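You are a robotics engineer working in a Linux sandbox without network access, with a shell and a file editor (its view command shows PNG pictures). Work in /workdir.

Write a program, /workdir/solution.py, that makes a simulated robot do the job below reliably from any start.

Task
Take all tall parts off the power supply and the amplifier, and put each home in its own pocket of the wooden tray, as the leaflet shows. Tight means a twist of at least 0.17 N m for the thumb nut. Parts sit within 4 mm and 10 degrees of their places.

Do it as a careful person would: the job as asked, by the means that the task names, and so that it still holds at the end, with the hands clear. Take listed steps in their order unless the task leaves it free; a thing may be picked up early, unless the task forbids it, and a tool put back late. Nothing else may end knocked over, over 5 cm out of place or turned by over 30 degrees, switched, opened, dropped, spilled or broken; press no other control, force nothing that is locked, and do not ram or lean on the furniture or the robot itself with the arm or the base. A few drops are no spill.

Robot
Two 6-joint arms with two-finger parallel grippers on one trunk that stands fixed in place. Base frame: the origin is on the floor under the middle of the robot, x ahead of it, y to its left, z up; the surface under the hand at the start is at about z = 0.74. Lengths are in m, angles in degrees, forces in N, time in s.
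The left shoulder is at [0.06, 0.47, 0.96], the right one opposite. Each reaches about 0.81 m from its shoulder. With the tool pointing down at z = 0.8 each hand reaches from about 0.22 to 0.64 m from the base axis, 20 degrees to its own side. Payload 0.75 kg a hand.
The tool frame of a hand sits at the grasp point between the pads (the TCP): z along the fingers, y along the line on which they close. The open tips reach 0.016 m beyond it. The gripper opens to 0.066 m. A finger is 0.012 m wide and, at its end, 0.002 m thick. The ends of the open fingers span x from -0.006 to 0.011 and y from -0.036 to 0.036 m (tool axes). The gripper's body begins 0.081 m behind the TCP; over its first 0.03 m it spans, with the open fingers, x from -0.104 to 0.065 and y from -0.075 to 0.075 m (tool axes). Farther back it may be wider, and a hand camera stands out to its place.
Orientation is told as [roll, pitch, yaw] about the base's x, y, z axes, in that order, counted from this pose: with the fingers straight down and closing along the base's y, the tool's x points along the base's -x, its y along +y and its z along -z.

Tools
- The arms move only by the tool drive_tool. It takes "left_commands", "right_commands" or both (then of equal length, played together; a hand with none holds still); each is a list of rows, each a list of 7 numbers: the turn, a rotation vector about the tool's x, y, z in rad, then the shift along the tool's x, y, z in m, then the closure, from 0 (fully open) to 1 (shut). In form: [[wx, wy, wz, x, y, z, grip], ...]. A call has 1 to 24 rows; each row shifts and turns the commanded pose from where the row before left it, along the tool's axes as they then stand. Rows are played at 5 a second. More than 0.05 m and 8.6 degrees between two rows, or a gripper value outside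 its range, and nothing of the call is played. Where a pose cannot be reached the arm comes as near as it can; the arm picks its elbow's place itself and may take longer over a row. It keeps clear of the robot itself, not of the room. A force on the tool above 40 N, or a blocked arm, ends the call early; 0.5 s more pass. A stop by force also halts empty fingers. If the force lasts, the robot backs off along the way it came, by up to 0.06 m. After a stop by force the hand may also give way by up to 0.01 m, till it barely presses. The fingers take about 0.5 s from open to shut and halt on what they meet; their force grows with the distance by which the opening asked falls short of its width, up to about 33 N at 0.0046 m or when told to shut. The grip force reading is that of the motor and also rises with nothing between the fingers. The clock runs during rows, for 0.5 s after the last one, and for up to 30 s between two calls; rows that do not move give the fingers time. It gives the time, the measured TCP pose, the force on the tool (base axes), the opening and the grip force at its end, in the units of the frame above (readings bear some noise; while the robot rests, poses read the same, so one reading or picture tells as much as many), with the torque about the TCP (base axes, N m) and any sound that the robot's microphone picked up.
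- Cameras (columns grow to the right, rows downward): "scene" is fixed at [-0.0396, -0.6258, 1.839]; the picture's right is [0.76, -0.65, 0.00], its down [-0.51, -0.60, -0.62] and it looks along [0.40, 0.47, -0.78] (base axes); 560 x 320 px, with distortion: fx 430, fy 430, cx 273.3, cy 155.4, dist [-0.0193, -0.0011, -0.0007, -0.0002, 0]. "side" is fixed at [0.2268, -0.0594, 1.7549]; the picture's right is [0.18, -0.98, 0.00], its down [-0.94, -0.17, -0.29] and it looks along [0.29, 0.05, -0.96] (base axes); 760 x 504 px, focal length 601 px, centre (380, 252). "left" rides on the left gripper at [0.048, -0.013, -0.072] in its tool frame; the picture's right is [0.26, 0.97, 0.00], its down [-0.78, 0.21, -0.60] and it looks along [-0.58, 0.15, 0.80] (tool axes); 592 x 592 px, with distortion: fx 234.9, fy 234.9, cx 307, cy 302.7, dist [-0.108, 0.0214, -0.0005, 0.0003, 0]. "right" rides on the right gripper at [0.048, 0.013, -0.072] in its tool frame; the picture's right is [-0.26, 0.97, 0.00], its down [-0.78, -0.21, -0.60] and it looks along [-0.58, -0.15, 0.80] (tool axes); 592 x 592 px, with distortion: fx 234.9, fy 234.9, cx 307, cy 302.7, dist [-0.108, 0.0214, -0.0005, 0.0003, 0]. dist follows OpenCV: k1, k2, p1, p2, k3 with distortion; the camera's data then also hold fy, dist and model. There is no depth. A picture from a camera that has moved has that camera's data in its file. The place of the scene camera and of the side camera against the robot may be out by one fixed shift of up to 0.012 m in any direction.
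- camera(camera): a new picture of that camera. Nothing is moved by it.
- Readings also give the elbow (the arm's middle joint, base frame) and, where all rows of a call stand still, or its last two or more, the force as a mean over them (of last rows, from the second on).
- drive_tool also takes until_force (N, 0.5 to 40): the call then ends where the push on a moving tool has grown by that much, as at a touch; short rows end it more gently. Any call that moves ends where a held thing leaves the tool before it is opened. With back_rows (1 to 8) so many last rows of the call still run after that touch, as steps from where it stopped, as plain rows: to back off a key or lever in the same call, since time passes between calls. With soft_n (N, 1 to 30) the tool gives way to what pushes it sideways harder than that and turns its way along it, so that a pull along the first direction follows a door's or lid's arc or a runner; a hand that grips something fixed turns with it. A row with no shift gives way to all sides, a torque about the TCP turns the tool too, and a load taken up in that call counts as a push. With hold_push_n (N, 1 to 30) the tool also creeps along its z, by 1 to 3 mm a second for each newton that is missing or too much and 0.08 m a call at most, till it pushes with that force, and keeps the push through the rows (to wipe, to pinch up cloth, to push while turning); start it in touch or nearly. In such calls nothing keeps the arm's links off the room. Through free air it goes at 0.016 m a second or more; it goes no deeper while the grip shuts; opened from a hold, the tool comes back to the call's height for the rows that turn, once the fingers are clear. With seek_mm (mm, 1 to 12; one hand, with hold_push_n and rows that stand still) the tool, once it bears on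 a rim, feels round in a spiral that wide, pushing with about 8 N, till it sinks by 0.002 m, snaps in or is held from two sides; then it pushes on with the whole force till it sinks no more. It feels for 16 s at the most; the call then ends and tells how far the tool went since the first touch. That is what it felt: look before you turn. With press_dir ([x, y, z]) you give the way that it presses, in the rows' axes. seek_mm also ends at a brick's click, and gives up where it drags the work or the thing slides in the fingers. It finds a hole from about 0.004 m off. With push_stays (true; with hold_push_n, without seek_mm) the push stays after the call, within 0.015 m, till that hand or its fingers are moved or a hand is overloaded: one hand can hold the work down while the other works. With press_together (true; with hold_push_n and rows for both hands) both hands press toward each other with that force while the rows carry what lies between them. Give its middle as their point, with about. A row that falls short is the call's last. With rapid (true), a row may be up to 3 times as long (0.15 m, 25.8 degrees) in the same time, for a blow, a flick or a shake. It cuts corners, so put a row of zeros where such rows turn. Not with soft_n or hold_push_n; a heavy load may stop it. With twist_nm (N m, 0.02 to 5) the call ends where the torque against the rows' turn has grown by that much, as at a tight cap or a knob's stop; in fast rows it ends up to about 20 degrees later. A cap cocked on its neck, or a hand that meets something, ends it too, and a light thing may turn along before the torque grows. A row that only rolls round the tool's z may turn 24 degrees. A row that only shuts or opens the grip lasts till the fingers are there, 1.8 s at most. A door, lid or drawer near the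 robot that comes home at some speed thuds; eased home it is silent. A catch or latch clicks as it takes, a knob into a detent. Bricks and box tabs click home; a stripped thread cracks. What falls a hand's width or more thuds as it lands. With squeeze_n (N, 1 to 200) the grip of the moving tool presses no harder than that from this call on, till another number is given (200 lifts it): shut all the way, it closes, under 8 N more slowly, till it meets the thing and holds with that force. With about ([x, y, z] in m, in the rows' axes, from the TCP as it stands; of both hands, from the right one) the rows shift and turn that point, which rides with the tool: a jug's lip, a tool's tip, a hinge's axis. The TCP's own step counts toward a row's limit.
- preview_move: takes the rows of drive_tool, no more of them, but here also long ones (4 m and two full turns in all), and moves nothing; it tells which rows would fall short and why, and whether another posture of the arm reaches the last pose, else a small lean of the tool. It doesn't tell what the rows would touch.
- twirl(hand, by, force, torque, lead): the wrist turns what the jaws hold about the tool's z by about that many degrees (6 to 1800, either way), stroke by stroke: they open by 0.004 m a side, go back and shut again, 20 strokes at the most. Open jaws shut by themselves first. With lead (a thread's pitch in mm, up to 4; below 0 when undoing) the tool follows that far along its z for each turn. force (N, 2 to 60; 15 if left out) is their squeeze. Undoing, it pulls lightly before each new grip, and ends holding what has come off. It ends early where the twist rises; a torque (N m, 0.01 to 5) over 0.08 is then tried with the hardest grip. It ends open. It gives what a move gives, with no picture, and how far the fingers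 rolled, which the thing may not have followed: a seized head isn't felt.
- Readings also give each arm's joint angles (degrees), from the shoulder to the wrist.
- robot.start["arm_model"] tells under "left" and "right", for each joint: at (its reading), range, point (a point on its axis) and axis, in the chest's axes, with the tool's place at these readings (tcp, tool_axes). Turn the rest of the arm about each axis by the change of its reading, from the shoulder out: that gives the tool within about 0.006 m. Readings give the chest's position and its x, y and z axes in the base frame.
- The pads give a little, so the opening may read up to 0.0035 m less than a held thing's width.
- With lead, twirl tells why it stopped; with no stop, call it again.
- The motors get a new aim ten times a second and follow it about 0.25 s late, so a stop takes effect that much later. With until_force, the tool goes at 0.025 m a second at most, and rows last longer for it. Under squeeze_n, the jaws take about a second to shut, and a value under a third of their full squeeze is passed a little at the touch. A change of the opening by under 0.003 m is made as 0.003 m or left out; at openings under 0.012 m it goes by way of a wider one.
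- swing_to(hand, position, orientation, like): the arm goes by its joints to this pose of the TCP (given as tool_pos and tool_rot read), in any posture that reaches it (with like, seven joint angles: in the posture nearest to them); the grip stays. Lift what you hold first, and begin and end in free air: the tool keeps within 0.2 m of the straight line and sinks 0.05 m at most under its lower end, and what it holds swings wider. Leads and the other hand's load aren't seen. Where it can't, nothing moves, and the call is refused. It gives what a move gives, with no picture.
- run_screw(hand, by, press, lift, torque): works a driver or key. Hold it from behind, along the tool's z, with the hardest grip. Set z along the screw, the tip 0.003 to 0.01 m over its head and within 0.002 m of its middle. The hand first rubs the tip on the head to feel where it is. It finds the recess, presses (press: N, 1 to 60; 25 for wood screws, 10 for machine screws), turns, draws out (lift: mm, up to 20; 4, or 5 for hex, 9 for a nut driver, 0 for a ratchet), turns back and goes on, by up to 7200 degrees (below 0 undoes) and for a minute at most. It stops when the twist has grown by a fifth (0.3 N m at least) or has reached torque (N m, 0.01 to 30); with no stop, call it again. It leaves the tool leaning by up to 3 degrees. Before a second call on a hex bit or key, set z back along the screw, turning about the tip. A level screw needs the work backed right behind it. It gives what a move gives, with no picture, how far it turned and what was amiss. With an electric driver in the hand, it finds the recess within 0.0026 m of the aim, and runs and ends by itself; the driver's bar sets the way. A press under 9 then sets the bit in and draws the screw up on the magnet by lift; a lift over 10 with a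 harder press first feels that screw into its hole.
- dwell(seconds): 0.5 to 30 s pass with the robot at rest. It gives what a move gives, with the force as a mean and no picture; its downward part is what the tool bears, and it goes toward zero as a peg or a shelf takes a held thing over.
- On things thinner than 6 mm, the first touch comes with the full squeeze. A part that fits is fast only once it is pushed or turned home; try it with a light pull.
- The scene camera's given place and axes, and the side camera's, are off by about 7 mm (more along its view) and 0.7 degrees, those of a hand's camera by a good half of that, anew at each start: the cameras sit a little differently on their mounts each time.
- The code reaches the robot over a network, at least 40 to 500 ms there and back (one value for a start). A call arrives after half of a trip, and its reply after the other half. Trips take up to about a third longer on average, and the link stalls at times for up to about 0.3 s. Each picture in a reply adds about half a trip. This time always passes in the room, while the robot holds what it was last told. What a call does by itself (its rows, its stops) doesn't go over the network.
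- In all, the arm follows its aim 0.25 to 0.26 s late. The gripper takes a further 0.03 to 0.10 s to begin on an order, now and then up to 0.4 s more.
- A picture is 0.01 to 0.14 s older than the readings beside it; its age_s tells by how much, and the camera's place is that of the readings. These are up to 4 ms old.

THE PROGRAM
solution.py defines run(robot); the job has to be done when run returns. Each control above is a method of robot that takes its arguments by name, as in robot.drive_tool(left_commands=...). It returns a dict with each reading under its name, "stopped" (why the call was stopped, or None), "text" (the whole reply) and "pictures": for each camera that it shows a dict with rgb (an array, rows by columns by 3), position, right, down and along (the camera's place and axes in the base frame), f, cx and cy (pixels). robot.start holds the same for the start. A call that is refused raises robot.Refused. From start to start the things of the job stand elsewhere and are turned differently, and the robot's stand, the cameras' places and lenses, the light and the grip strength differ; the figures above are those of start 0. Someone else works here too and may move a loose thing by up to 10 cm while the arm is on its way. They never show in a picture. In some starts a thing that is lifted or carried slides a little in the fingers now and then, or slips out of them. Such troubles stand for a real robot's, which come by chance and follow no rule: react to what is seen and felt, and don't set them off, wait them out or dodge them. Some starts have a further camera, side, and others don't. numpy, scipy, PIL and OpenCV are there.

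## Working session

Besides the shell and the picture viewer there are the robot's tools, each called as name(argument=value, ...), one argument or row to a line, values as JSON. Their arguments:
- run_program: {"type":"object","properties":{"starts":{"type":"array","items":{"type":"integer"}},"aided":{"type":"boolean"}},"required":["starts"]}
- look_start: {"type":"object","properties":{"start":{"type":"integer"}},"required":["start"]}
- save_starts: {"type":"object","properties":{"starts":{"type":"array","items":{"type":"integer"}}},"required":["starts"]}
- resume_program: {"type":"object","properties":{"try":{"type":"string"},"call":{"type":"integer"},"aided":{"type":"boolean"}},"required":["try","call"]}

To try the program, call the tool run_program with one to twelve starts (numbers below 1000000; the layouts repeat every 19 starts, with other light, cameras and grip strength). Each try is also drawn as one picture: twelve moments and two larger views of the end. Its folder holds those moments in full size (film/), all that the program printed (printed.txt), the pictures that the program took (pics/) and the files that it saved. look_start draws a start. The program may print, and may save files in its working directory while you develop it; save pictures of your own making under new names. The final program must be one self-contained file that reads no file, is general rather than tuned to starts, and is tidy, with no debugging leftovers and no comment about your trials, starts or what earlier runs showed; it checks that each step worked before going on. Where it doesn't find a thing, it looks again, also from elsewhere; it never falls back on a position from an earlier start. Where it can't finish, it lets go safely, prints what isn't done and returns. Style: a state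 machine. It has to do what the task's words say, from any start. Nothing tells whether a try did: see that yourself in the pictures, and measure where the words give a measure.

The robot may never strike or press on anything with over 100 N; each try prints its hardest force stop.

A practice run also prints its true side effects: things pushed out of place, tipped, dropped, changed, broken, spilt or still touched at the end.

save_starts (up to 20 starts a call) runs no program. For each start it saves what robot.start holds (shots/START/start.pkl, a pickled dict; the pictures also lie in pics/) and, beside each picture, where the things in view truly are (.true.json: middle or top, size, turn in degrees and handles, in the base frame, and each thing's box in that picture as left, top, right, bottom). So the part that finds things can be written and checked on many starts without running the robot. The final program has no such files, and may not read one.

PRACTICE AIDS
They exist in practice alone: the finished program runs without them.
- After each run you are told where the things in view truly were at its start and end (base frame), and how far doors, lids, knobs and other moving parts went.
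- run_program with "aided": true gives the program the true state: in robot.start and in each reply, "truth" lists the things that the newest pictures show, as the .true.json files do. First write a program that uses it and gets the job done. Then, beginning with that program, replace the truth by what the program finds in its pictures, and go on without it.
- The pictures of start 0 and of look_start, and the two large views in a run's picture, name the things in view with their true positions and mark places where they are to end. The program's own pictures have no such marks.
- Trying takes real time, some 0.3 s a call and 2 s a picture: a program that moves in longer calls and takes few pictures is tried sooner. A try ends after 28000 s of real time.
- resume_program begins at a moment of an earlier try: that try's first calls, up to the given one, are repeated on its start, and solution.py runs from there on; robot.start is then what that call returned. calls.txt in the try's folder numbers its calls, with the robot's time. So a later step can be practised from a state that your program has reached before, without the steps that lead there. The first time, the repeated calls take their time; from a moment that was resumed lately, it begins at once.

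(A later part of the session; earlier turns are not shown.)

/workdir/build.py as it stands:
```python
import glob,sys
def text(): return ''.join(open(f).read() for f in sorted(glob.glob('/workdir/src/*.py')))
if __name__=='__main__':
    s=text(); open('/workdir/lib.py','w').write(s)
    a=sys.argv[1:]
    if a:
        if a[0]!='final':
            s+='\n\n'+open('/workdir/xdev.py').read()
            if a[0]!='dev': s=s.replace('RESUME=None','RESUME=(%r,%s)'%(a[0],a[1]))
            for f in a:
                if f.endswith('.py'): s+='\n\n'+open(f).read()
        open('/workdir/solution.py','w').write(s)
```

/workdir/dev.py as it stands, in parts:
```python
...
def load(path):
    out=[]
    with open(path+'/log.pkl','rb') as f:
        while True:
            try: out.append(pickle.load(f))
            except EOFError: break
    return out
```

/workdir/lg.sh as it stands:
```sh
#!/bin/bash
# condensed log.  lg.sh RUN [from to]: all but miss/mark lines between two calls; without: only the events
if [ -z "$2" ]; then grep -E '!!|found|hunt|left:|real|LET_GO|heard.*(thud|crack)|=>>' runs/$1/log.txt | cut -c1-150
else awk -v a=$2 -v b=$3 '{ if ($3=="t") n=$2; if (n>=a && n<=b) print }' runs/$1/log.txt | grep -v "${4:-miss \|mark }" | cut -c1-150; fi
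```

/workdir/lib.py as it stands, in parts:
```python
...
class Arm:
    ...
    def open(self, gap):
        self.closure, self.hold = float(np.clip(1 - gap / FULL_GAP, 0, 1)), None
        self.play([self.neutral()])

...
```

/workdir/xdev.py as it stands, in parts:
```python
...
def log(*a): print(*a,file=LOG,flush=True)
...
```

```bash
cd /workdir; for s in 40 42 43 44 46 48; do echo == $s; ./lg.sh 016_start$s; done
```

```text
== 40
    hunt cover [16, 18, 20, 22] 76s 0.55 720 [0.748, 0.245, 0.761] tilt 1 yaw 146
    hunt cover [46, 48, 50] 79s 0.53 888 [0.749, 0.245, 0.761] tilt 0 yaw 146
    hunt cover [58, 60, 62] 64s 0.28 202 [0.718, 0.288, 0.768] tilt 89 yaw -62
    hunt cover [64, 66, 68] 43s 0.61 410 [0.749, 0.245, 0.761] tilt 0 yaw 146
    hunt cover [76, 78, 81] 90s 0.31 366 [0.552, 0.361, 0.79] tilt 134 yaw -89
    hunt cover [90, 92, 94] 85s 0.27 505 [0.694, 0.14, 0.886] tilt 91 yaw -176
    hunt cover [96, 98, 100] 83s 0.52 865 [0.748, 0.245, 0.761] tilt 0 yaw 146
  found cover [0.749, 0.245, 0.761] tilt 0 yaw 146
  !! unscrew nut 156 stopped in row 5 (left hand): the held thing left the tool; the commanded pose is now the measured one
  =>> 0s nut held left lean 0 cost 3.1  [0.373, -0.0, 0.749] tilt 0 yaw 15
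  =>> 0s nut held left lean 0 cost 3.4  [0.373, 0.0, 0.749] tilt 0 yaw 15
  !! missed brace 379
  !! doubted at release brace 391
  found brace [0.493, -0.078, 0.751] tilt 2 yaw 93
  =>> 0s long block held right lean 1 cost 0.0  home
  left: []
real 2207 cpu 566 sim 1654
== 42
    hunt cover [16, 18, 20, 22] 75s 0.48 337 [0.381, 0.255, 0.764] tilt 11 yaw 86
    hunt cover [46, 48, 51] 83s 0.43 486 [0.382, 0.257, 0.766] tilt 168 yaw -92
    hunt cover [60, 62, 65] 113s 0.35 366 [0.547, 0.244, 0.769] tilt 168 yaw -179
    hunt cover [74, 77, 80] 82s 0.42 385 [0.383, 0.259, 0.766] tilt 168 yaw -92
    hunt cover [89, 91, 94] 67s 0.49 458 [0.383, 0.256, 0.767] tilt 167 yaw -92
    hunt cover [103, 105, 108] 88s 0.27 525 [0.47, 0.185, 0.772] tilt 167 yaw 4
  found cover [0.383, 0.258, 0.766] tilt 168 yaw -93
  =>> 1s nut held left lean 0 cost 3.4  [0.42, 0.03, 0.749] tilt 0 yaw 30
  =>> 1s nut held left lean 0 cost 3.5  [0.42, 0.06, 0.749] tilt 0 yaw 45
  !! doubted at reach cover 393
    hunt cover [395, 397, 400] 66s 0.44 632 [0.571, 0.554, 0.763] tilt 89 yaw -1
    hunt cover [409, 411, 413] 58s 0.11 380 [0.619, 0.55, 0.763] tilt 85 yaw 90
    hunt cover [415, 417, 420] 57s 0.34 326 [0.516, 0.584, 0.765] tilt 89 yaw -105
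    hunt cover [429, 431, 434] 73s None
    hunt cover [436, 438, 441] 33s 0.66 412 [0.57, 0.554, 0.763] tilt 90 yaw 0
    hunt cover [450, 452, 454] 62s 0.37 101 [0.726, 0.326, 0.826] tilt 111 yaw -15
  found cover [0.57, 0.554, 0.763] tilt 89 yaw -1
  !! pull cover 476 stopped in row 6 (left hand): the force on the tool passed its limit at 40 N (the readings are from after the stop); the commanded
    hunt cover [482, 484, 487] 63s 0.49 632 [0.574, 0.551, 0.764] tilt 90 yaw 3
    hunt cover [496, 498, 500] 59s 0.13 427 [0.624, 0.55, 0.766] tilt 85 yaw -10
    hunt cover [502, 504, 507] 57s 0.32 313 [0.521, 0.579, 0.761] tilt 179 yaw -89
    hunt cover [516, 518, 521] 75s 0.27 508 [0.455, 0.399, 0.775] tilt 91 yaw 91
    hunt cover [523, 525, 528] 34s 0.67 487 [0.574, 0.551, 0.764] tilt 90 yaw 4
    hunt cover [537, 539, 541] 66s 0.42 103 [0.721, 0.325, 0.781] tilt 117 yaw 106
  found cover [0.574, 0.551, 0.764] tilt 90 yaw 4
  !! carry narrow coil 578 stopped in row 12 (right hand): the held thing left the tool; the commanded pose is now the measured one
    hunt narrow coil [583, 585, 588] 21s 0.48 164 [0.491, -0.242, 0.747] tilt 1 yaw -0
  found narrow coil [0.491, -0.242, 0.747] tilt 1 yaw -0
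  !! carry narrow coil 643 stopped in row 6 (right hand): the held thing left the tool; the commanded pose is now the measured one
    hunt narrow coil [648, 650, 653] 22s 0.37 68 [0.526, -0.195, 0.76] tilt 91 yaw -178
    hunt narrow coil [662, 664, 666] 21s 0.37 100 [0.655, -0.094, 0.809] tilt 90 yaw 86
    hunt narrow coil [674, 676, 678] 53s 0.47 85 [0.549, 0.078, 0.76] tilt 44 yaw 14
    hunt narrow coil [688, 690, 693] 47s 0.37 108 [0.431, -0.011, 0.758] tilt 137 yaw -8
    hunt narrow coil [701, 703, 706] 21s 0.38 37 [0.427, -0.304, 0.753] tilt 0 yaw -0
    hunt narrow coil [715, 717, 720] 53s 0.52 120 [0.459, -0.225, 0.753] tilt 138 yaw -123
  found narrow coil [0.458, -0.226, 0.753] tilt 45 yaw 57
  !! doubted at release narrow coil 752
  found narrow coil [0.498, 0.087, 0.754] tilt 1 yaw -132
  !! missed slim capacitor 876
  left: []
real 4040 cpu 1528 sim 3137
== 43
    hunt cover [16, 18, 20, 22] 77s 0.42 822 [0.635, 0.406, 0.764] tilt 8 yaw 80
    hunt cover [46, 48, 50] 85s 0.55 888 [0.633, 0.406, 0.767] tilt 11 yaw 82
    hunt cover [58, 60, 62] 67s 0.23 338 [0.627, 0.456, 0.767] tilt 101 yaw 112
    hunt cover [64, 66, 68] 65s 0.55 410 [0.634, 0.406, 0.765] tilt 12 yaw 82
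    hunt cover [76, 78, 81] 84s 0.36 370 [0.439, 0.401, 0.786] tilt 142 yaw -57
    hunt cover [91, 93, 96] 108s None
    hunt cover [98, 100, 102] 83s 0.40 295 [0.632, 0.403, 0.767] tilt 167 yaw -99
    hunt cover [110, 112, 114] 64s 0.30 395 [0.794, 0.178, 0.778] tilt 108 yaw -21
  found cover [0.633, 0.406, 0.766] tilt 11 yaw 82
  =>> 0s nut held left lean 0 cost 3.3  [0.375, 0.005, 0.749] tilt 0 yaw 15
  =>> 0s nut held left lean 0 cost 3.6  [0.422, 0.053, 0.761] tilt 0 yaw 30
  !! refound tray 458 [ 0.4842 -0.0194] 93.5
  =>> 0s slim capacitor held left lean 0 cost 0.0  home
  !! doubted at reach fat capacitor 806
    hunt fat capacitor [808, 810, 813] 13s 0.65 359 [0.375, -0.069, 0.758] tilt 1 yaw 0
  found fat capacitor [0.375, -0.069, 0.758] tilt 0 yaw -0
  !! missed fat capacitor 837
  !! missed fat capacitor 885
  left: []
real 2685 cpu 708 sim 2139
== 44
    hunt cover [16, 18, 20, 22] 77s 0.46 872 [0.502, 0.466, 0.762] tilt 1 yaw 28
    hunt cover [46, 48, 51] 90s 0.49 794 [0.503, 0.465, 0.761] tilt 0 yaw 29
    hunt cover [60, 62, 64] 71s 0.18 340 [0.56, 0.456, 0.763] tilt 173 yaw -90
    hunt cover [66, 68, 71] 60s 0.43 534 [0.503, 0.468, 0.762] tilt 179 yaw -150
    hunt cover [80, 82, 85] 66s 0.21 441 [0.448, 0.625, 0.744] tilt 122 yaw 147
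    hunt cover [88, 90, 93] 76s 0.30 584 [0.442, 0.352, 0.772] tilt 170 yaw -86
    hunt cover [102, 104, 107] 110s 0.49 639 [0.502, 0.466, 0.761] tilt 1 yaw 28
    hunt cover [116, 118, 121] 83s 0.34 503 [0.569, 0.41, 0.786] tilt 143 yaw -167
  found cover [0.502, 0.465, 0.761] tilt 1 yaw 29
  =>> 1s nut held left lean -1 cost 3.3  [0.45, 0.09, 0.749] tilt 0 yaw 30
  !! unscrew nut 347 the fingers didn't close on the nut
  !! doubted at reach nut 353
    hunt nut [355, 357, 360] 78s 0.37 273 [0.524, 0.278, 0.767] tilt 120 yaw -33
    hunt nut [369, 371, 373] 56s 0.26 223 [0.605, 0.409, 0.758] tilt 59 yaw 46
    hunt nut [382, 384, 387] 59s 0.32 217 [0.535, 0.431, 0.754] tilt 100 yaw -98
    hunt nut [396, 398, 401] 68s 0.40 170 [0.493, 0.424, 0.757] tilt 75 yaw 46
    hunt nut [410, 412, 415] 75s 0.39 280 [0.519, 0.285, 0.778] tilt 64 yaw -96
    hunt nut [424, 426, 429] 78s 0.43 217 [0.52, 0.287, 0.777] tilt 54 yaw -149
    hunt nut [438, 440, 442] 62s 0.34 250 [0.616, 0.343, 0.758] tilt 71 yaw 62
  found nut [0.521, 0.279, 0.768] tilt 113 yaw -28
  !! grip nut 455 the fingers didn't close on the nut
    hunt nut [459, 461, 464] 26s 0.50 126 [0.595, 0.325, 0.758] tilt 92 yaw 87
    hunt nut [473, 475, 478] 70s 0.46 169 [0.587, 0.285, 0.774] tilt 56 yaw -35
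    hunt nut [487, 489, 492] 81s 0.39 226 [0.484, 0.426, 0.759] tilt 88 yaw 86
    hunt nut [501, 503, 506] 72s 0.37 303 [0.466, 0.295, 0.783] tilt 63 yaw -97
    hunt nut [515, 517, 520] 66s 0.32 280 [0.429, 0.319, 0.757] tilt 87 yaw -13
    hunt nut [529, 531, 534] 81s 0.39 208 [0.574, 0.045, 0.762] tilt 52 yaw 55
  !! CPU CAP
  !! EXC search Traceback (most recent call last):
    fit = self.hunt(part, views, middle, 0.1, kind.sides(by_outline=True))
  File "solution.py", line 2267, in hunt
    if time.process_time()>1500: log('  !! CPU CAP'); raise KeyError('cpu cap')
real 3470 cpu 1544 sim 1990
== 46
    hunt cover [16, 18, 20, 22] 75s 0.62 594 [0.448, 0.444, 0.767] tilt 10 yaw 22
  found cover [0.448, 0.444, 0.767] tilt 10 yaw 22
  =>> 1s nut held left lean 0 cost 3.5  [0.39, 0.029, 0.749] tilt 0 yaw 15
  =>> 1s nut held left lean 0 cost 3.8  [0.39, 0.029, 0.749] tilt 0 yaw 15
  !! doubted at release brace 307
  found brace [0.518, -0.058, 0.751] tilt 0 yaw 88
  left: []
real 1268 cpu 116 sim 1448
== 48
    hunt cover [16, 18, 20, 22] 78s 0.29 554 [0.521, 0.08, 0.778] tilt 5 yaw 166
    hunt cover [46, 48, 51] 111s 0.55 175 [0.548, 0.211, 0.775] tilt 41 yaw 166
    hunt cover [60, 62, 64] 83s 0.37 415 [0.584, 0.36, 0.777] tilt 115 yaw -90
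    hunt cover [73, 75, 78] 81s 0.51 470 [0.445, 0.409, 0.781] tilt 143 yaw -85
    hunt cover [87, 89, 92] 78s 0.38 444 [0.45, 0.396, 0.778] tilt 100 yaw 164
    hunt cover [102, 105, 108] 83s 0.36 619 [0.328, 0.174, 0.744] tilt 116 yaw -131
    hunt cover [117, 119, 122] 82s 0.36 241 [0.51, 0.076, 0.779] tilt 94 yaw 106
    hunt cover [130, 132, 134] 33s 0.62 794 [0.691, 0.238, 0.761] tilt 1 yaw 2
  found cover [0.691, 0.238, 0.761] tilt 1 yaw 2
  =>> 1s nut held left lean 0 cost 3.4  [0.42, 0.059, 0.749] tilt 0 yaw 45
  !! doubted at reach nut 239
    hunt nut [242, 244, 247] 25s 0.66 246 [0.389, 0.111, 0.749] tilt 1 yaw -0
  found nut [0.389, 0.111, 0.749] tilt 1 yaw -0
  !! unscrew nut 365 the fingers didn't close on the nut
  !! doubted at reach nut 371
    hunt nut [373, 375, 378] 76s 0.34 279 [0.522, 0.275, 0.768] tilt 119 yaw -33
    hunt nut [387, 389, 391] 56s 0.37 293 [0.62, 0.395, 0.754] tilt 84 yaw -7
    hunt nut [400, 402, 405] 55s 0.39 306 [0.528, 0.426, 0.758] tilt 63 yaw -39
    hunt nut [414, 416, 419] 61s 0.43 279 [0.426, 0.376, 0.758] tilt 63 yaw 126
    hunt nut [428, 430, 433] 75s 0.45 275 [0.44, 0.309, 0.778] tilt 57 yaw 123
  found nut [0.446, 0.304, 0.777] tilt 61 yaw 120
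  !! grip nut 447 the fingers didn't close on the nut
    hunt nut [452, 454, 457] 78s 0.47 279 [0.514, 0.279, 0.772] tilt 64 yaw -140
    hunt nut [466, 468, 471] 78s 0.39 295 [0.617, 0.328, 0.755] tilt 86 yaw -0
    hunt nut [479, 481, 484] 64s 0.47 245 [0.437, 0.332, 0.76] tilt 61 yaw 120
    hunt nut [493, 495, 498] 53s 0.35 296 [0.427, 0.325, 0.759] tilt 64 yaw -134
    hunt nut [507, 509, 512] 55s 0.31 307 [0.352, 0.164, 0.746] tilt 102 yaw 2
    hunt nut [521, 523, 526] 76s 0.36 242 [0.45, 0.271, 0.755] tilt 2 yaw -0
    hunt nut [535, 537, 540] 91s 0.46 169 [0.589, 0.322, 0.758] tilt 90 yaw -85
  found nut [0.514, 0.281, 0.77] tilt 70 yaw -147
  !! grip nut 555 the fingers didn't close on the nut
  !! CPU CAP
  !! EXC search Traceback (most recent call last):
    fit = self.hunt(part, views, middle, 0.1, kind.sides(by_outline=True))
  File "solution.py", line 2267, in hunt
    if time.process_time()>1500: log('  !! CPU CAP'); raise KeyError('cpu cap')
real 3493 cpu 1515 sim 2147
```

```bash
cd /workdir && ./lg.sh 016_start44 300 356 "mark " | head -120
```

```text
  recover 347 t 1105
CHOOSE 348 t 1106
  => 1s nut mounted left lean 0 cost 4.3  [0.45, 0.09, 0.749] tilt 0 yaw -120
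  reach 348 t 1106
    fit nut [353] 0.28 76 | 0.1 1.0 0.0 | -0.0 -0.0 0.0
  !! doubted at reach nut 353
CHOOSE 353 t 1116
  search 353 t 1116
    fit nut [355, 357, 360] 0.25 247 | 0.7 -4.8 -4.2 | 3.0 1.2 -0.0
    hunt nut [355, 357, 360] 78s 0.37 273 [0.524, 0.278, 0.767] tilt 120 yaw -33
    fit nut [362, 364, 367] 0.39 321 | -3.1 0.6 1.0 | 6.8 -0.2 -0.3
    fit nut [369, 371, 373] 0.45 36 | -3.5 0.2 1.6 | -0.0 1.5 -0.0
    hunt nut [369, 371, 373] 56s 0.26 223 [0.605, 0.409, 0.758] tilt 59 yaw 46
    fit nut [375, 377, 380] 0.29 280 | 1.4 3.6 1.5 | 13.1 2.3 -2.1
    fit nut [382, 384, 387] 0.32 139 | -5.0 0.2 0.0 | -1.6 0.0 -0.0
    hunt nut [382, 384, 387] 59s 0.32 217 [0.535, 0.431, 0.754] tilt 100 yaw -98
    fit nut [389, 391, 394] 0.24 323 | -3.6 -5.5 -1.7 | 2.0 -0.3 -1.1
    fit nut [396, 398, 401] 0.27 120 | -4.2 -4.4 1.9 | 9.0 -2.9 0.0
    hunt nut [396, 398, 401] 68s 0.40 170 [0.493, 0.424, 0.757] tilt 75 yaw 46
    fit nut [403, 405, 408] 0.28 238 | -4.9 -5.7 -1.0 | 2.0 0.9 -3.2
    fit nut [410, 412, 415] 0.00 0 | 0.0 0.0 0.0 | 0.0 0.0 0.0
    hunt nut [410, 412, 415] 75s 0.39 280 [0.519, 0.285, 0.778] tilt 64 yaw -96
    fit nut [417, 419, 422] 0.40 278 | 2.2 3.9 -2.4 | 1.7 0.1 0.3
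    fit nut [424, 426, 429] 0.21 179 | 0.5 -2.5 -6.1 | -0.6 -2.3 0.0
    hunt nut [424, 426, 429] 78s 0.43 217 [0.52, 0.287, 0.777] tilt 54 yaw -149
    fit nut [431, 433, 436] 0.39 275 | -2.5 2.6 -0.5 | 10.9 0.2 0.2
    fit nut [438, 440, 442] 0.19 33 | 2.2 -3.9 -5.4 | 1.5 1.6 -0.0
    hunt nut [438, 440, 442] 62s 0.34 250 [0.616, 0.343, 0.758] tilt 71 yaw 62
    fit nut [444, 446, 448] 0.34 283 | -2.0 -1.7 -0.6 | 0.2 -9.8 -0.2
  found nut [0.521, 0.279, 0.768] tilt 113 yaw -28
```

View /workdir/runs/016_start44/film.png

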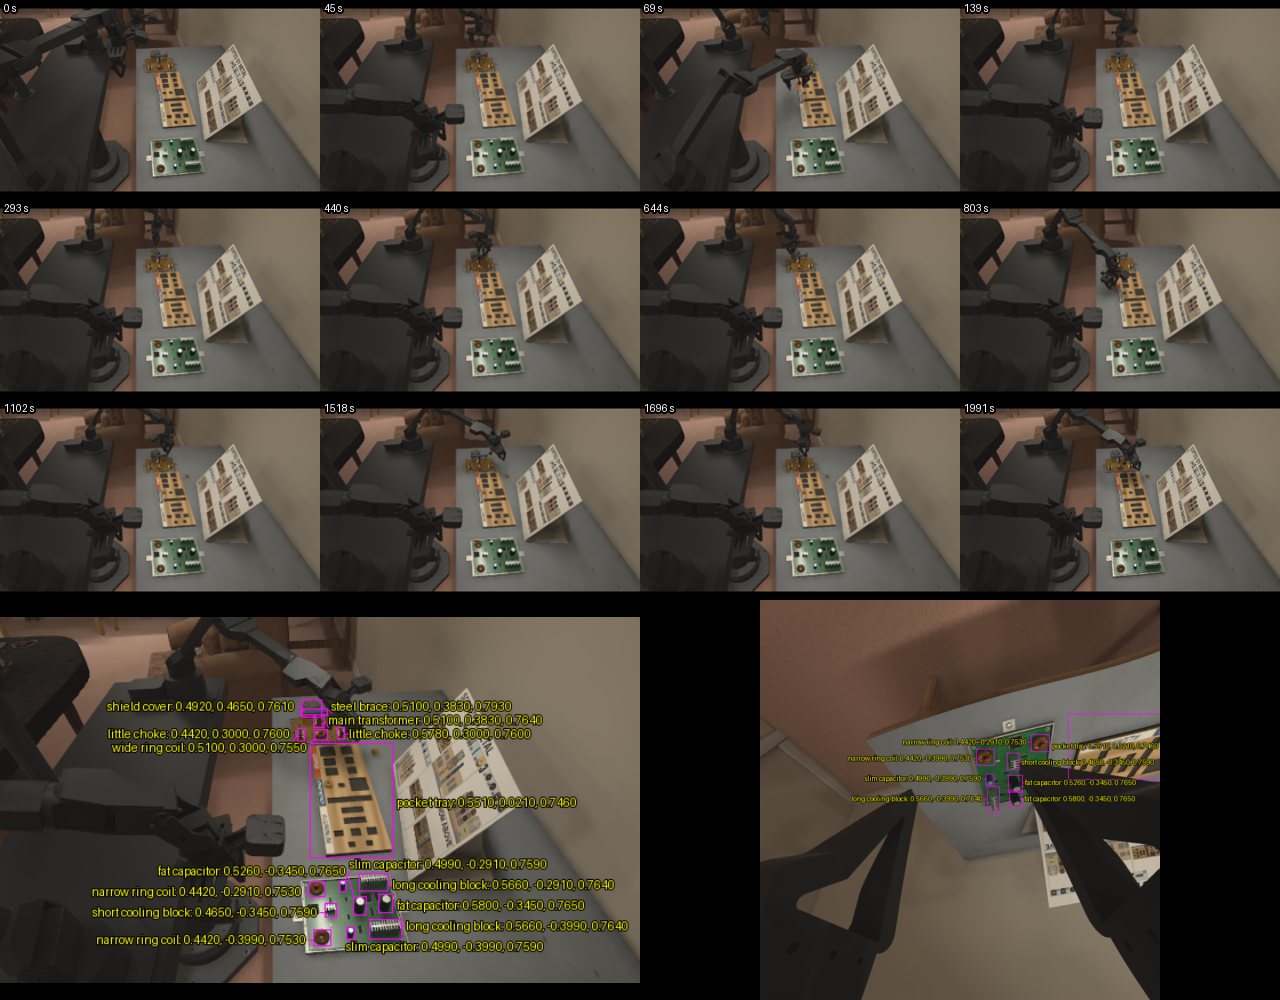

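```bash
cd /workdir && cat > t_nut.py <<'EOF'
import sys
from dev import load
import numpy as np
L=load('runs/'+sys.argv[1]); a,b=int(sys.argv[2]),int(sys.argv[3])
for name,kw,r,n in L:
    if n!='' and a<=n<=b and 'refused' not in r:
        h='left' if 'left_commands' in kw or kw.get('hand')=='left' or kw.get('camera')=='left' else 'right'
        rows=kw.get(h+'_commands')
        if name=='camera': print(n,'cam'); continue
        print(n,name[:5],len(rows) if rows else '', 'g%.2f'%rows[-1][6] if rows else '', np.round(r[h+'_tool_pos'],4), 'spin %.0f'%r[h+'_joint angles'][-1],'gap %.1f'%(r[h+'_finger_gap']*1e3),'F',r[h+'_ft_force'],'gf',r[h+'_grip_force'],r.get('heard') or '',(r['stopped'] or '')[:50])
EOF
python3 t_nut.py 016_start44 318 348; grep -n "unscrew" runs/016_start44/log.txt runs/016_start48/log.txt
```

```text
318 drive 1 g1.00 [0.5593 0.3854 0.8297] spin 150 gap 23.0 F [3.0, 0.0, 4.4] gf 32.8  
319 drive 1 g0.47 [0.5604 0.3853 0.8295] spin 150 gap 35.0 F [4.9, -1.3, -0.1] gf 0.0  
320 drive 21 g0.47 [0.5652 0.3823 0.8277] spin -4 gap 35.0 F [-15.1, 2.9, 0.2] gf 0.1  
321 drive 21 g0.47 [0.5576 0.3843 0.8236] spin -150 gap 35.0 F [12.3, -1.1, -3.4] gf 0.1  
322 drive 4 g0.47 [0.5589 0.3829 0.8263] spin -150 gap 35.0 F [0.0, -0.4, -7.4] gf 0.1  
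323 drive 4 g0.47 [0.5605 0.3823 0.8282] spin -150 gap 35.0 F [-0.4, 0.3, -5.6] gf 0.1  
324 drive 4 g0.47 [0.5624 0.3833 0.8303] spin -150 gap 35.0 F [8.1, -1.7, -5.4] gf 0.1  
325 drive 2 g1.00 [0.5622 0.386  0.8302] spin -150 gap 22.9 F [7.2, 0.0, 7.4] gf 32.9  
326 drive 21 g1.00 [0.5599 0.3847 0.8306] spin 4 gap 23.0 F [-25.3, 3.8, 9.3] gf 33.0  
327 drive 21 g1.00 [0.5603 0.3843 0.8304] spin 150 gap 23.0 F [9.0, -1.7, -2.4] gf 33.1  
328 drive 5 g1.00 [0.5611 0.3843 0.8329] spin 150 gap 23.0 F [0.9, 0.1, -6.7] gf 32.9  
329 drive 1 g1.00 [0.5621 0.384  0.8326] spin 150 gap 23.0 F [10.4, -2.9, 5.2] gf 33.0  
330 drive 1 g0.47 [0.5621 0.3843 0.8312] spin 150 gap 35.0 F [-1.0, -0.5, 0.0] gf 0.1  
331 drive 22 g0.47 [0.5654 0.3828 0.8278] spin -4 gap 35.0 F [-7.5, 1.5, 1.9] gf 0.1  
332 drive 21 g0.47 [0.5577 0.3844 0.8224] spin -150 gap 35.0 F [10.9, -2.2, -3.4] gf 0.0  
333 drive 5 g0.47 [0.5596 0.3835 0.828 ] spin -150 gap 35.0 F [5.1, -0.5, -6.2] gf 0.0  
334 drive 4 g0.47 [0.5618 0.3823 0.8309] spin -150 gap 35.0 F [2.1, 0.0, -6.7] gf 0.0  
335 drive 4 g0.47 [0.5548 0.3821 0.8215] spin -150 gap 35.0 F [-0.6, 0.8, 2.2] gf 0.1  
336 drive 2 g1.00 [0.5572 0.3832 0.8209] spin -150 gap 23.0 F [4.2, -0.4, 1.9] gf 32.7  
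337 drive 22 g1.00 [0.5669 0.384  0.8297] spin 4 gap 23.0 F [-14.9, 1.9, 0.0] gf 33.2  
338 drive 21 g1.00 [0.5593 0.3878 0.8258] spin 150 gap 23.0 F [10.9, -0.5, -0.8] gf 33.2  
339 drive 5 g1.00 [0.5601 0.3851 0.8276] spin 150 gap 23.0 F [-0.5, 0.0, -7.6] gf 32.7  
340 drive 1 g1.00 [0.5628 0.3849 0.828 ] spin 150 gap 23.0 F [8.8, -1.2, 1.7] gf 32.8  
341 drive 1 g0.47 [0.5656 0.385  0.8274] spin 150 gap 35.0 F [9.2, -0.8, 1.2] gf 0.0  
342 drive 22 g0.47 [0.5665 0.3833 0.8308] spin 4 gap 35.0 F [-8.0, 2.1, 1.1] gf 0.1  
343 drive 22 g0.47 [0.5598 0.3834 0.8238] spin -150 gap 35.0 F [13.0, -2.6, -3.8] gf 0.1  
344 drive 5 g0.47 [0.5608 0.3828 0.8273] spin -150 gap 35.0 F [-1.0, -0.6, -6.9] gf 0.0  
345 drive 4 g0.47 [0.5567 0.383  0.8266] spin -150 gap 35.0 F [15.1, -2.2, -4.8] gf 0.2  
346 drive 4 g0.47 [0.5598 0.3834 0.8309] spin -150 gap 35.0 F [1.4, -0.9, -5.7] gf 0.1  
347 drive 2 g1.00 [0.5619 0.3836 0.8312] spin -150 gap 0.0 F [4.1, -0.5, -0.5] gf 25.5  
348 drive 6 g1.00 [0.5601 0.3836 0.8391] spin -150 gap 0.0 F [0.0, 0.2, -6.4] gf 25.4  
runs/016_start44/log.txt:95:  unscrew 130 t 569
runs/016_start44/log.txt:197:  unscrew 248 t 841
runs/016_start44/log.txt:267:  !! unscrew nut 347 the fingers didn't close on the nut
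runs/016_start48/log.txt:116:  unscrew 142 t 608
runs/016_start48/log.txt:234:  unscrew 275 t 983
runs/016_start48/log.txt:298:  !! unscrew nut 365 the fingers didn't close on the nut
```

```bash
cd /workdir && python3 t_nut.py 016_start48 340 366; cat rv.py
```

```text
340 drive 4 g0.47 [0.5614 0.3815 0.8287] spin -150 gap 35.0 F [-0.9, 0.8, -5.1] gf 0.1  
341 drive 4 g0.47 [0.5567 0.384  0.8241] spin -150 gap 35.0 F [16.6, -3.8, -3.0] gf 0.0  
342 drive 4 g0.47 [0.5605 0.383  0.8288] spin -150 gap 35.0 F [5.2, -0.2, -5.6] gf 0.1  
343 drive 2 g1.00 [0.5607 0.3842 0.8289] spin -150 gap 23.1 F [-4.7, 0.4, 6.2] gf 32.8  
344 drive 21 g1.00 [0.5618 0.3843 0.8296] spin 4 gap 23.1 F [-20.2, 3.0, 12.6] gf 32.8  
345 drive 21 g1.00 [0.5606 0.3846 0.8294] spin 150 gap 23.1 F [10.6, -2.2, 0.6] gf 32.7  
346 drive 5 g1.00 [0.5604 0.3844 0.8295] spin 150 gap 23.1 F [0.4, 0.0, -13.3] gf 32.8  
347 drive 1 g1.00 [0.5606 0.3846 0.8293] spin 150 gap 23.1 F [8.2, -2.0, 7.0] gf 33.0  
348 drive 1 g0.47 [0.5625 0.3842 0.8291] spin 150 gap 35.0 F [4.2, -0.4, 0.4] gf 0.1  
349 drive 21 g0.47 [0.5646 0.3837 0.8252] spin 4 gap 35.0 F [-14.7, 2.2, 1.5] gf 0.1  
350 drive 21 g0.47 [0.559  0.3838 0.8258] spin -150 gap 35.0 F [11.8, -3.9, -3.0] gf 0.1  
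351 drive 4 g0.47 [0.5589 0.3835 0.8247] spin -150 gap 35.0 F [-13.9, 4.0, 1.4] gf 0.0  
352 drive 4 g0.47 [0.5601 0.3823 0.8258] spin -150 gap 35.0 F [0.1, -0.3, -6.3] gf 0.1  
353 drive 4 g0.47 [0.5619 0.3826 0.8294] spin -150 gap 35.0 F [6.9, -2.0, -5.6] gf 0.0  
354 drive 2 g1.00 [0.5619 0.3847 0.8294] spin -150 gap 23.1 F [4.6, -1.5, 7.9] gf 33.0  
355 drive 21 g1.00 [0.5614 0.3843 0.8292] spin 4 gap 23.1 F [-16.9, 1.6, 10.8] gf 32.8  
356 drive 21 g1.00 [0.561  0.3839 0.8291] spin 150 gap 23.1 F [14.7, -2.5, -2.3] gf 32.7  
357 drive 5 g1.00 [0.5613 0.384  0.8316] spin 150 gap 23.1 F [12.4, -1.5, -5.8] gf 32.7  
358 drive 1 g1.00 [0.5643 0.3837 0.834 ] spin 150 gap 23.1 F [8.5, -2.0, 1.7] gf 33.1  
359 drive 1 g0.47 [0.5653 0.3839 0.8334] spin 150 gap 35.0 F [-2.3, -0.6, -0.4] gf 0.2  
360 drive 21 g0.47 [0.5659 0.3854 0.827 ] spin 4 gap 35.0 F [-11.2, 1.8, 2.0] gf 0.1  
361 drive 21 g0.47 [0.5612 0.3847 0.8275] spin -150 gap 35.0 F [16.7, -4.9, -3.8] gf 0.0  
362 drive 4 g0.47 [0.5609 0.3828 0.829 ] spin -150 gap 35.0 F [5.9, -0.7, -6.2] gf 0.0  
363 drive 4 g0.47 [0.5621 0.3837 0.8304] spin -150 gap 35.0 F [3.6, -1.2, -5.3] gf 0.1  
364 drive 4 g0.47 [0.5585 0.3831 0.8284] spin -150 gap 35.0 F [14.5, -1.7, -3.2] gf 0.0  
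365 drive 2 g1.00 [0.5621 0.3826 0.8288] spin -150 gap 0.0 F [6.4, -1.7, 1.9] gf 25.6  
366 drive 6 g1.00 [0.5593 0.383  0.8384] spin -150 gap 0.0 F [0.9, -0.9, -6.3] gf 25.5  
"""view records of a run"""
from show import *
import sys
from dev import load
def recs(run):
    out=[]
    with open('/workdir/runs/%s/rec.pkl'%run,'rb') as f:
        while True:
            try: out.append(pickle.load(f))
            except EOFError: return out
_P={}
def pics(run):
    if run not in _P:
        d={}
        with open('/workdir/runs/%s/log.pkl'%run,'rb') as f:
            while True:
                try: c,kw,r,n=pickle.load(f)
                except EOFError: break
                if c=='camera': d[n]=r['pictures'][kw['camera']]
        _P.clear(); _P[run]=d
    return _P[run]
def mk(run,vi):
    v=View(pics(run)[vi['call']]); v.pose=vi['pose']; v.tool=vi['tool']; v.gap=vi['gap']; v.hand=vi['hand']; v.call=vi['call']
    v.fingers=[(body, v.tool @ pose(None, (0, s * v.gap / 2, 0)), 1.5 * MM) for s in (1, -1) for body in FINGER_BODIES[s]]
    return v
def tile(v,kind,T,ext=None,n=330,label='',guess=None,bodies=[]):
    ext=ext or max(0.028,np.linalg.norm(np.ptp(kind.corners,axis=0))*0.6)
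    im,pr=virt(v,T,kind.middle,ext,n); im=bright(im)
    if guess is not None: dots(im,pr(apply(guess,v.visible(kind.shape,guess,bodies).at)),(255,0,255),0.8)
    dots(im,pr(apply(T,v.visible(kind.shape,T,bodies).at)),(0,255,0),0.9)
    cv2.putText(im,label,(3,14),0,0.45,(255,255,0),1,cv2.LINE_AA); return im
def tiles(run,calls,guess=False):
    ims=[]; R=recs(run)
    for c in calls:
        best=None
        for w,k in R:
            vs=[k['view']] if w=='held' else k['views']
            for vi in vs:
                if vi['call']==c and k['fit'] is not None and (best is None or w=='hunt' or (best[0]!='hunt' and k.get('support',0)>best[1].get('support',0))): best=w,k,vi
        if best is None: print('none',c); continue
        w,k,vi=best; v=mk(run,vi)
        g=(v.tool@inv(k['grasp']) if w=='held' else k.get('guess')) if guess else None
        ims.append(tile(v,KINDS[k['kind']],k['fit'],label='%d %s %.2f'%(c,w,k.get('support',0)),guess=g))
    return ims
if __name__=='__main__':
    a=sys.argv[2:]; g='g' in a; raw='raw' in a; a=[int(x) for x in a if x.isdigit()]
    if raw: geo.save('rv',geo.grid([bright(pics(sys.argv[1])[c]['rgb']) for c in a],min(len(a),3)))
    else: geo.save('rv',geo.grid(tiles(sys.argv[1],a,g),min(len(a),4)))
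```

```bash
cd /workdir && python3 t_nut.py 016_start40 140 175; cat > t_nut2.py <<'EOF'
import sys,glob,re
from dev import load
import numpy as np
for run in sorted(glob.glob('runs/01[3-9]_*')):
    txt=open(run+'/log.txt').read().split('\n')
    marks=[(l.split()[0],int(l.split()[1])) for l in txt if re.match(r'\s*\w+ \d+ t ',l)]
    L={n:(name,kw,r) for name,kw,r,n in load(run) if n!='' and 'refused' not in r and name!='camera'}
    for i,(s,a) in enumerate(marks):
        if s=='unscrew':
            b=marks[i+1][1]; out=[]
            for n in range(a+1,b+1):
                if n not in L or n-1 not in L or n-2 not in L: continue
                rows=L[n][1].get('left_commands'); p=L[n-1][1].get('left_commands')
                if rows and p and len(p)>18 and p[-1][6]==1 and len(rows)<12:
                    z0=L[n-1][2]['left_tool_pos'][2]; d=[(L[n][2]['left_tool_pos'][2]-z0)*1e3]
                    nx=L[n+1][1].get('left_commands')
                    if nx and len(nx)>1 and nx[-1][6]==1: d.append((L[n+1][2]['left_tool_pos'][2]-z0)*1e3)
                    out.append('/'.join('%.1f'%x for x in d))
            print(run[5:],len(out),' '.join(out),marks[i+1][0])
EOF
python3 t_nut2.py
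```

```text
140 drive 20 g0.47 [0.5589 0.3309 0.8265] spin -150 gap 35.0 F [14.0, -4.1, -3.3] gf 0.1  
141 drive 4 g0.47 [0.5582 0.3314 0.8266] spin -150 gap 35.0 F [9.8, -2.8, -3.7] gf 0.0  
142 drive 2 g1.00 [0.5582 0.3316 0.8267] spin -150 gap 23.1 F [-7.8, 2.8, -0.7] gf 32.7  
143 drive 21 g1.00 [0.5624 0.3318 0.8268] spin 4 gap 23.1 F [-15.1, 3.7, 4.3] gf 32.5  
144 drive 20 g1.00 [0.5586 0.3335 0.8278] spin 149 gap 23.1 F [2.0, -0.4, -8.0] gf 32.9  
145 drive 5 g1.00 [0.5583 0.3337 0.8291] spin 150 gap 23.1 F [-8.4, 3.0, -19.8] gf 32.9  
146 drive 1 g1.00 [0.5584 0.3338 0.8295] spin 150 gap 23.1 F [-7.8, 2.6, -6.9] gf 32.9  
147 drive 1 g0.47 [0.5586 0.3339 0.8307] spin 150 gap 35.0 F [-8.5, 2.4, -1.8] gf 0.0  
148 drive 21 g0.47 [0.5662 0.3309 0.8284] spin -4 gap 35.0 F [-8.5, 1.9, 1.0] gf 0.0  
149 drive 20 g0.47 [0.5582 0.3321 0.8276] spin -150 gap 35.0 F [14.8, -5.1, -2.5] gf 0.0  
150 drive 4 g0.47 [0.5587 0.332  0.8284] spin -150 gap 35.0 F [15.5, -3.7, -4.1] gf 0.1  
151 drive 4 g0.47 [0.5572 0.3314 0.8277] spin -150 gap 35.0 F [16.0, -3.0, -2.7] gf 0.0  
152 drive 4 g0.47 [0.5606 0.33   0.8291] spin -150 gap 35.0 F [-13.6, 4.5, 0.7] gf 0.1  
153 drive 2 g1.00 [0.5607 0.3323 0.8295] spin -150 gap 23.1 F [-8.2, 2.4, -1.6] gf 33.2  
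154 drive 21 g1.00 [0.5602 0.3325 0.8293] spin 4 gap 23.1 F [-24.6, 6.4, 6.7] gf 33.0  
155 drive 20 g1.00 [0.5603 0.3319 0.83  ] spin 149 gap 23.1 F [16.3, -5.3, -8.2] gf 32.7  
156 drive 5 g1.00 [0.5612 0.3311 0.8398] spin 150 gap 0.0 F [-4.3, 0.4, -1.8] gf 25.5  stopped in row 5 (left hand): the held thing left 
157 drive 6 g1.00 [0.5664 0.3301 0.8703] spin 150 gap 0.0 F [0.1, -0.1, -5.6] gf 25.0  
158 swing   [0.5677 0.3298 0.8733] spin 150 gap 0.0 F [-9.4, 3.3, -2.9] gf 25.4  
159 drive 24 g1.00 [0.5663 0.3299 0.8642] spin -0 gap 0.0 F [-12.7, 3.4, -0.3] gf 25.3  
160 drive 1 g0.00 [0.5658 0.33   0.8642] spin -0 gap 65.3 F [-6.7, 2.6, -2.6] gf 0.1  
161 cam
162 drive 23 g0.00 [0.5598 0.3312 0.8491] spin -149 gap 65.3 F [12.6, -3.6, -1.2] gf 0.2  
163 drive 1 g0.48 [0.5601 0.3314 0.8493] spin -149 gap 33.7 F [-6.5, 2.7, -3.3] gf 0.0  
164 drive 4 g0.48 [0.5597 0.3315 0.84  ] spin -150 gap 33.7 F [2.0, -0.9, 4.0] gf 0.1  
165 drive 6 g0.48 [0.5594 0.3319 0.8296] spin -150 gap 33.7 F [2.3, -2.1, 3.4] gf 0.0  
166 drive 4 g0.48 [0.5577 0.3313 0.8276] spin -150 gap 33.7 F [-0.4, -1.7, 3.0] gf 0.0  
167 drive 2 g1.00 [0.5576 0.3314 0.8276] spin -150 gap 23.1 F [-8.8, 2.7, -4.0] gf 32.7  
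168 drive 21 g1.00 [0.5632 0.3315 0.8277] spin 4 gap 23.1 F [-19.2, 5.1, 2.6] gf 32.5  
169 drive 20 g1.00 [0.5582 0.334  0.8281] spin 150 gap 23.1 F [10.6, -2.5, -2.6] gf 33.2  
170 drive 5 g1.00 [0.5578 0.3341 0.8309] spin 150 gap 23.1 F [-4.0, 0.8, -14.6] gf 32.9  
171 drive 1 g1.00 [0.5579 0.3342 0.8308] spin 150 gap 23.1 F [-5.0, 2.4, -6.7] gf 32.9  
172 drive 1 g0.47 [0.558  0.3341 0.8309] spin 150 gap 35.0 F [-6.4, 2.5, -2.3] gf 0.0  
173 drive 21 g0.47 [0.5656 0.3296 0.8297] spin -4 gap 35.0 F [-5.6, 1.5, 0.5] gf 0.0  
174 drive 20 g0.47 [0.5577 0.3305 0.8256] spin -150 gap 35.0 F [10.2, -3.6, -4.0] gf 0.0  
175 drive 4 g0.47 [0.5575 0.3307 0.8257] spin -150 gap 35.0 F [12.4, -3.2, -4.4] gf 0.2  
015_start21 8 0.3 0.3 1.3 0.8 1.6 1.4 3.2/5.9 10.1/12.4 carry
015_start21 8 1.4 2.0 1.7 2.2 2.6 1.8 1.5 8.2/14.0 carry
015_start28 8 0.5 0.4 0.3 1.2 0.5 0.5 1.0 4.7/9.7 carry
015_start28 8 1.3 0.9 0.8 1.0 1.2 0.9 1.1 6.9/12.3 carry
016_start40 5 1.2 1.3 2.0 1.3 9.8/40.3 recover
016_start40 3 2.8 0.5 7.6/12.3 carry
016_start40 8 1.3 1.7 1.5 2.2 1.9 0.7 1.3 9.8/14.7 carry
016_start42 8 0.6 0.9 1.1 1.7 1.4 1.7 1.9 8.7/13.5 carry
016_start42 8 1.2 0.3 1.3 0.5 0.5 0.4 0.5 7.3/12.1 carry
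016_start43 8 0.4 0.3 0.4 1.3 0.9 1.0 0.6 8.8/15.2 carry
016_start43 8 0.2 0.5 0.5 0.4 0.5 0.2 0.3 4.1/10.2 carry
016_start44 8 0.2 0.3 0.3 0.3 0.1 0.1 0.1 3.4/9.6 carry
016_start44 9 0.3 0.4 0.3 0.3 0.5 0.2 0.1 2.5 1.8 recover
016_start46 8 0.3 0.3 0.7 1.3 0.7 0.5 1.1 9.7/15.4 carry
016_start46 8 0.4 0.7 2.1 0.4 1.1 2.1 3.2/3.3 9.5/10.7 carry
016_start48 8 1.1 0.5 0.5 0.3 0.1 0.0 -0.1 4.9/9.4 carry
016_start48 8 0.1 0.2 0.2 0.2 0.0 0.1 0.1 2.5 recover
```

```bash
cd /workdir && ./lg.sh 016_start42 360 395; echo; ./lg.sh 016_start42 455 482 "mark "; echo; ./lg.sh 016_start42 541 583
```

```text
  set_down 361 t 1117
  release 364 t 1124
    fit brace [369] 0.54 249 | 3.0 -0.3 -0.2 | -0.3 0.4 -0.0
    fit brace [369] 0.65 245 | 0.3 -0.7 -0.2 | -3.9 -1.2 0.1
CHOOSE 369 t 1130
  => 3s cover loose left lean 130 cost 12.7  [0.569, 0.555, 0.764] tilt 90 yaw -0
  reach 369 t 1130
    fit cover [372] 0.57 170 | 0.9 0.4 0.1 | -0.0 -0.1 -0.2
  grip 372 t 1142
  pull 378 t 1154
  carry 380 t 1158
    held 383 0.56 170 | -0.4 -0.3 -0.2 | -0.2 -0.7 0.2 
  set_down 383 t 1166
  release 385 t 1171
    fit cover [390] 0.44 170 | -1.2 -0.7 0.3 | -0.4 -0.1 -0.1
    fit cover [390] 0.54 170 | -2.6 1.5 -1.8 | -0.0 -0.1 -0.2
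CHOOSE 390 t 1178
  => 1s cover loose left lean 50 cost 5.0  home
  reach 390 t 1178
    fit cover [393] 0.37 250 | -0.0 0.0 -0.2 | -0.2 -0.0 0.4
  !! doubted at reach cover 393
CHOOSE 393 t 1186
  search 393 t 1186
    fit cover [395, 397, 400] 0.38 632 | 1.1 0.1 0.3 | -0.1 -0.8 -0.1
    hunt cover [395, 397, 400] 66s 0.44 632 [0.571, 0.554, 0.763] tilt 89 yaw -1
    fit cover [402, 404, 407] 0.45 632 | -0.1 -0.1 0.0 | -0.1 0.1 0.1
    fit cover [409, 411, 413] 0.58 84 | 0.7 0.1 -0.5 | -0.4 -0.6 -0.3
    hunt cover [409, 411, 413] 58s 0.11 380 [0.619, 0.55, 0.763] tilt 85 yaw 90
    fit cover [415, 417, 420] 0.43 255 | 0.2 0.6 -0.8 | 0.5 -0.1 0.1
    hunt cover [415, 417, 420] 57s 0.34 326 [0.516, 0.584, 0.765] tilt 89 yaw -105
    fit cover [422, 424, 427] 0.10 630 | 2.3 -2.6 -0.3 | 6.4 4.3 -2.1
    fit cover [429, 431, 434] 0.41 345 | 0.4 0.9 -0.9 | -0.9 -0.4 -0.0
    hunt cover [429, 431, 434] 73s None
    fit cover [436, 438, 441] 0.65 280 | -0.0 0.3 -0.7 | -0.4 -0.3 0.1
    hunt cover [436, 438, 441] 33s 0.66 412 [0.57, 0.554, 0.763] tilt 90 yaw 0
    fit cover [443, 445, 448] 0.44 632 | 0.6 -0.5 0.5 | -0.4 -0.5 -0.7
    fit cover [450, 452, 454] 0.55 251 | 0.9 0.1 -0.1 | -0.0 -0.6 0.0
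    hunt cover [450, 452, 454] 62s 0.37 101 [0.726, 0.326, 0.826] tilt 111 yaw -15
    fit cover [456, 458, 460] 0.12 678 | 0.6 1.6 0.6 | -14.4 0.1 1.8
  found cover [0.57, 0.554, 0.763] tilt 89 yaw -1

CHOOSE 460 t 1550
  => 1s cover loose left lean 50 cost 5.4 stance 0.0 home
  reach 460 t 1550
    fit cover [462] 0.40 250 | -0.2 -0.4 0.0 | -0.0 -0.0 0.4
  grip 462 t 1556
      miss 0.3 -1.5 -0.5 c 464
      miss 6.6 3.4 6.8 c 465
      miss 5.7 3.5 5.0 c 466
      miss 4.9 3.5 4.4 c 467
      miss 3.6 3.7 3.8 c 468
      miss 2.7 3.7 3.6 c 469
      miss 4.2 3.6 2.3 c 470
      miss 4.2 3.6 2.3 c 470
  pull 471 t 1573
  !! pull cover 476 stopped in row 6 (left hand): the force on the tool passed its limit at 40 N (the readings are from after the stop); the commanded
  recover 476 t 1584
CHOOSE 478 t 1589
  search 478 t 1589
    fit cover [482, 484, 487] 0.42 632 | 3.7 -1.9 -1.2 | -1.3 -0.6 3.4
    hunt cover [482, 484, 487] 63s 0.49 632 [0.574, 0.551, 0.764] tilt 90 yaw 3
    fit cover [489, 491, 494] 0.47 632 | 0.2 0.2 0.2 | -0.1 -0.3 -0.0
    fit cover [496, 498, 500] 0.56 93 | 3.5 -2.1 0.6 | -0.4 -0.3 2.7
    hunt cover [496, 498, 500] 59s 0.13 427 [0.624, 0.55, 0.766] tilt 85 yaw -10
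    fit cover [502, 504, 507] 0.57 178 | 2.9 -1.7 -0.3 | 0.9 0.0 3.9
    hunt cover [502, 504, 507] 57s 0.32 313 [0.521, 0.579, 0.761] tilt 179 yaw -89
    fit cover [509, 511, 514] 0.18 648 | 0.5 4.0 -1.6 | -14.3 -0.5 0.2
    fit cover [516, 518, 521] 0.45 492 | 3.1 -1.9 0.4 | -0.7 -0.4 4.0
    hunt cover [516, 518, 521] 75s 0.27 508 [0.455, 0.399, 0.775] tilt 91 yaw 91
    fit cover [523, 525, 528] 0.67 487 | 3.5 -2.4 0.5 | -0.4 -0.2 4.2
    hunt cover [523, 525, 528] 34s 0.67 487 [0.574, 0.551, 0.764] tilt 90 yaw 4
    fit cover [530, 532, 535] 0.48 632 | 0.6 0.1 0.5 | 0.3 -0.2 -0.5
    fit cover [537, 539, 541] 0.60 359 | 4.2 -2.7 0.6 | -0.3 -0.5 3.8
    hunt cover [537, 539, 541] 66s 0.42 103 [0.721, 0.325, 0.781] tilt 117 yaw 106
    fit cover [543, 545, 547] 0.12 552 | -0.6 1.6 -1.1 | 2.1 0.5 0.3
  found cover [0.574, 0.551, 0.764] tilt 90 yaw 4

CHOOSE 547 t 1954
  => 1s cover loose left lean 50 cost 5.4  home
  reach 547 t 1954
    fit cover [549] 0.40 250 | -0.2 -0.1 -0.1 | -0.0 0.0 0.0
  grip 549 t 1960
  pull 555 t 1972
  carry 557 t 1976
    held 560 0.59 243 | 1.0 -0.4 0.4 | -0.1 -0.7 0.3 
  set_down 560 t 1984
  release 562 t 1988
    fit cover [567] 0.70 222 | 0.2 -0.6 0.9 | -0.2 -0.3 -0.3
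    fit cover [567] 0.70 222 | 0.1 -0.6 0.9 | -0.3 -0.3 -0.4
CHOOSE 567 t 1995
  => 1s narrow coil mounted right lean 10 cost 3.0  [0.394, 0.03, 0.747] tilt 0 yaw -45
  reach 567 t 1995
    fit narrow coil [570] 0.46 61 | 0.0 -0.2 -0.0 | -0.0 0.0 0.0
  grip 570 t 2004
  pull 575 t 2014
      heard pop 576
  carry 577 t 2017
  !! carry narrow coil 578 stopped in row 12 (right hand): the held thing left the tool; the commanded pose is now the measured one
  recover 578 t 2021
CHOOSE 579 t 2024
  search 579 t 2024
    fit narrow coil [583, 585, 588] 0.16 172 | -0.9 -4.8 -2.0 | 1.2 2.4 0.0
    hunt narrow coil [583, 585, 588] 21s 0.48 164 [0.491, -0.242, 0.747] tilt 1 yaw -0
    fit narrow coil [590, 592, 595] 0.49 183 | 0.2 -0.3 -0.0 | -0.4 0.0 -0.0
  found narrow coil [0.491, -0.242, 0.747] tilt 1 yaw -0
```

View /workdir/runs/016_start42/film.png

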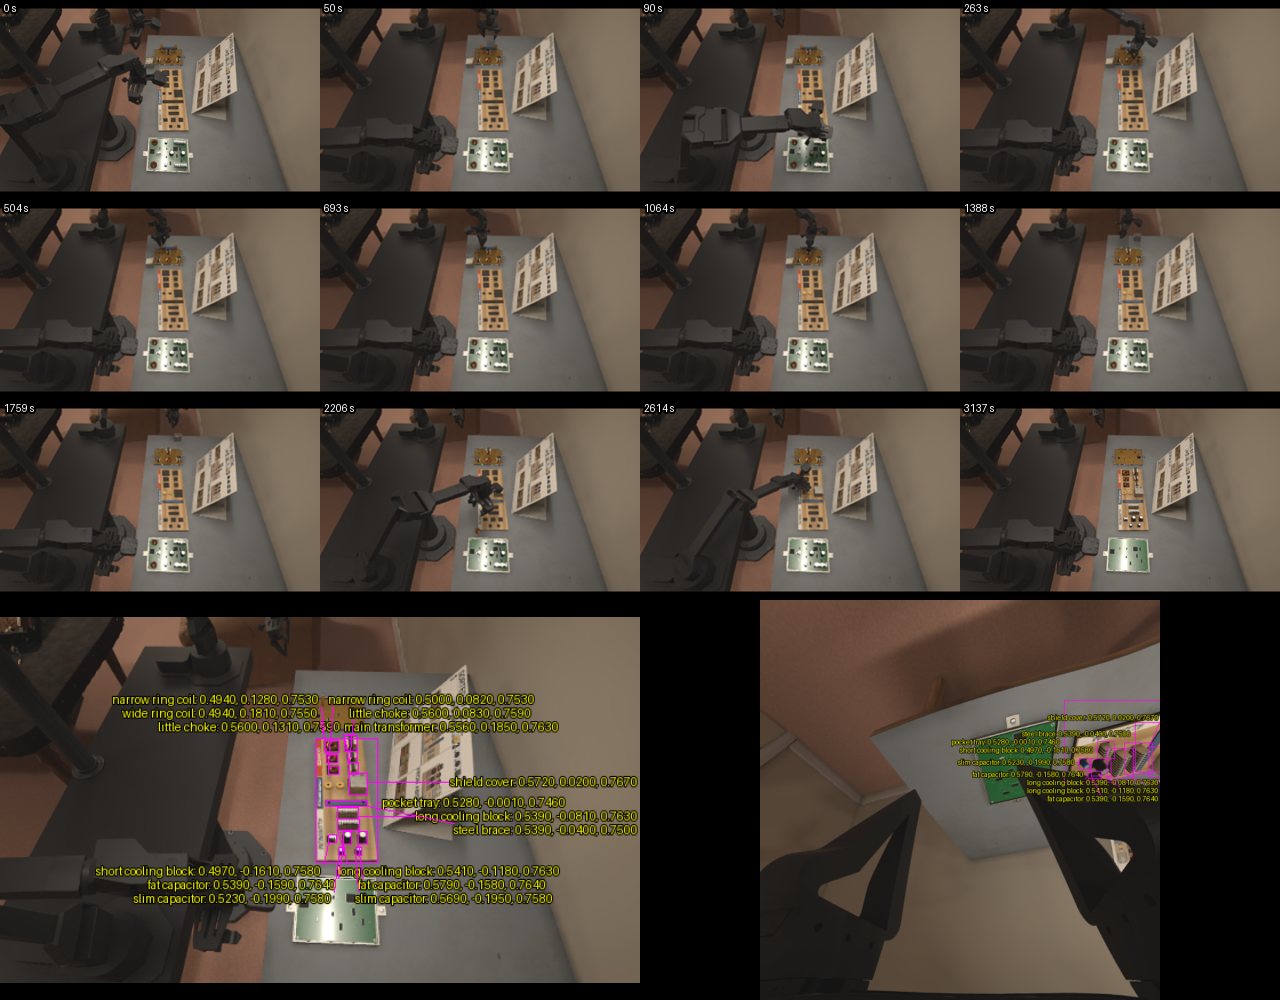

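```bash
cd /workdir && python3 build.py && python3 rv.py 016_start42 16 48 51 89 91 372 383 390 393 462 560 567
```

```text
(no output)
```

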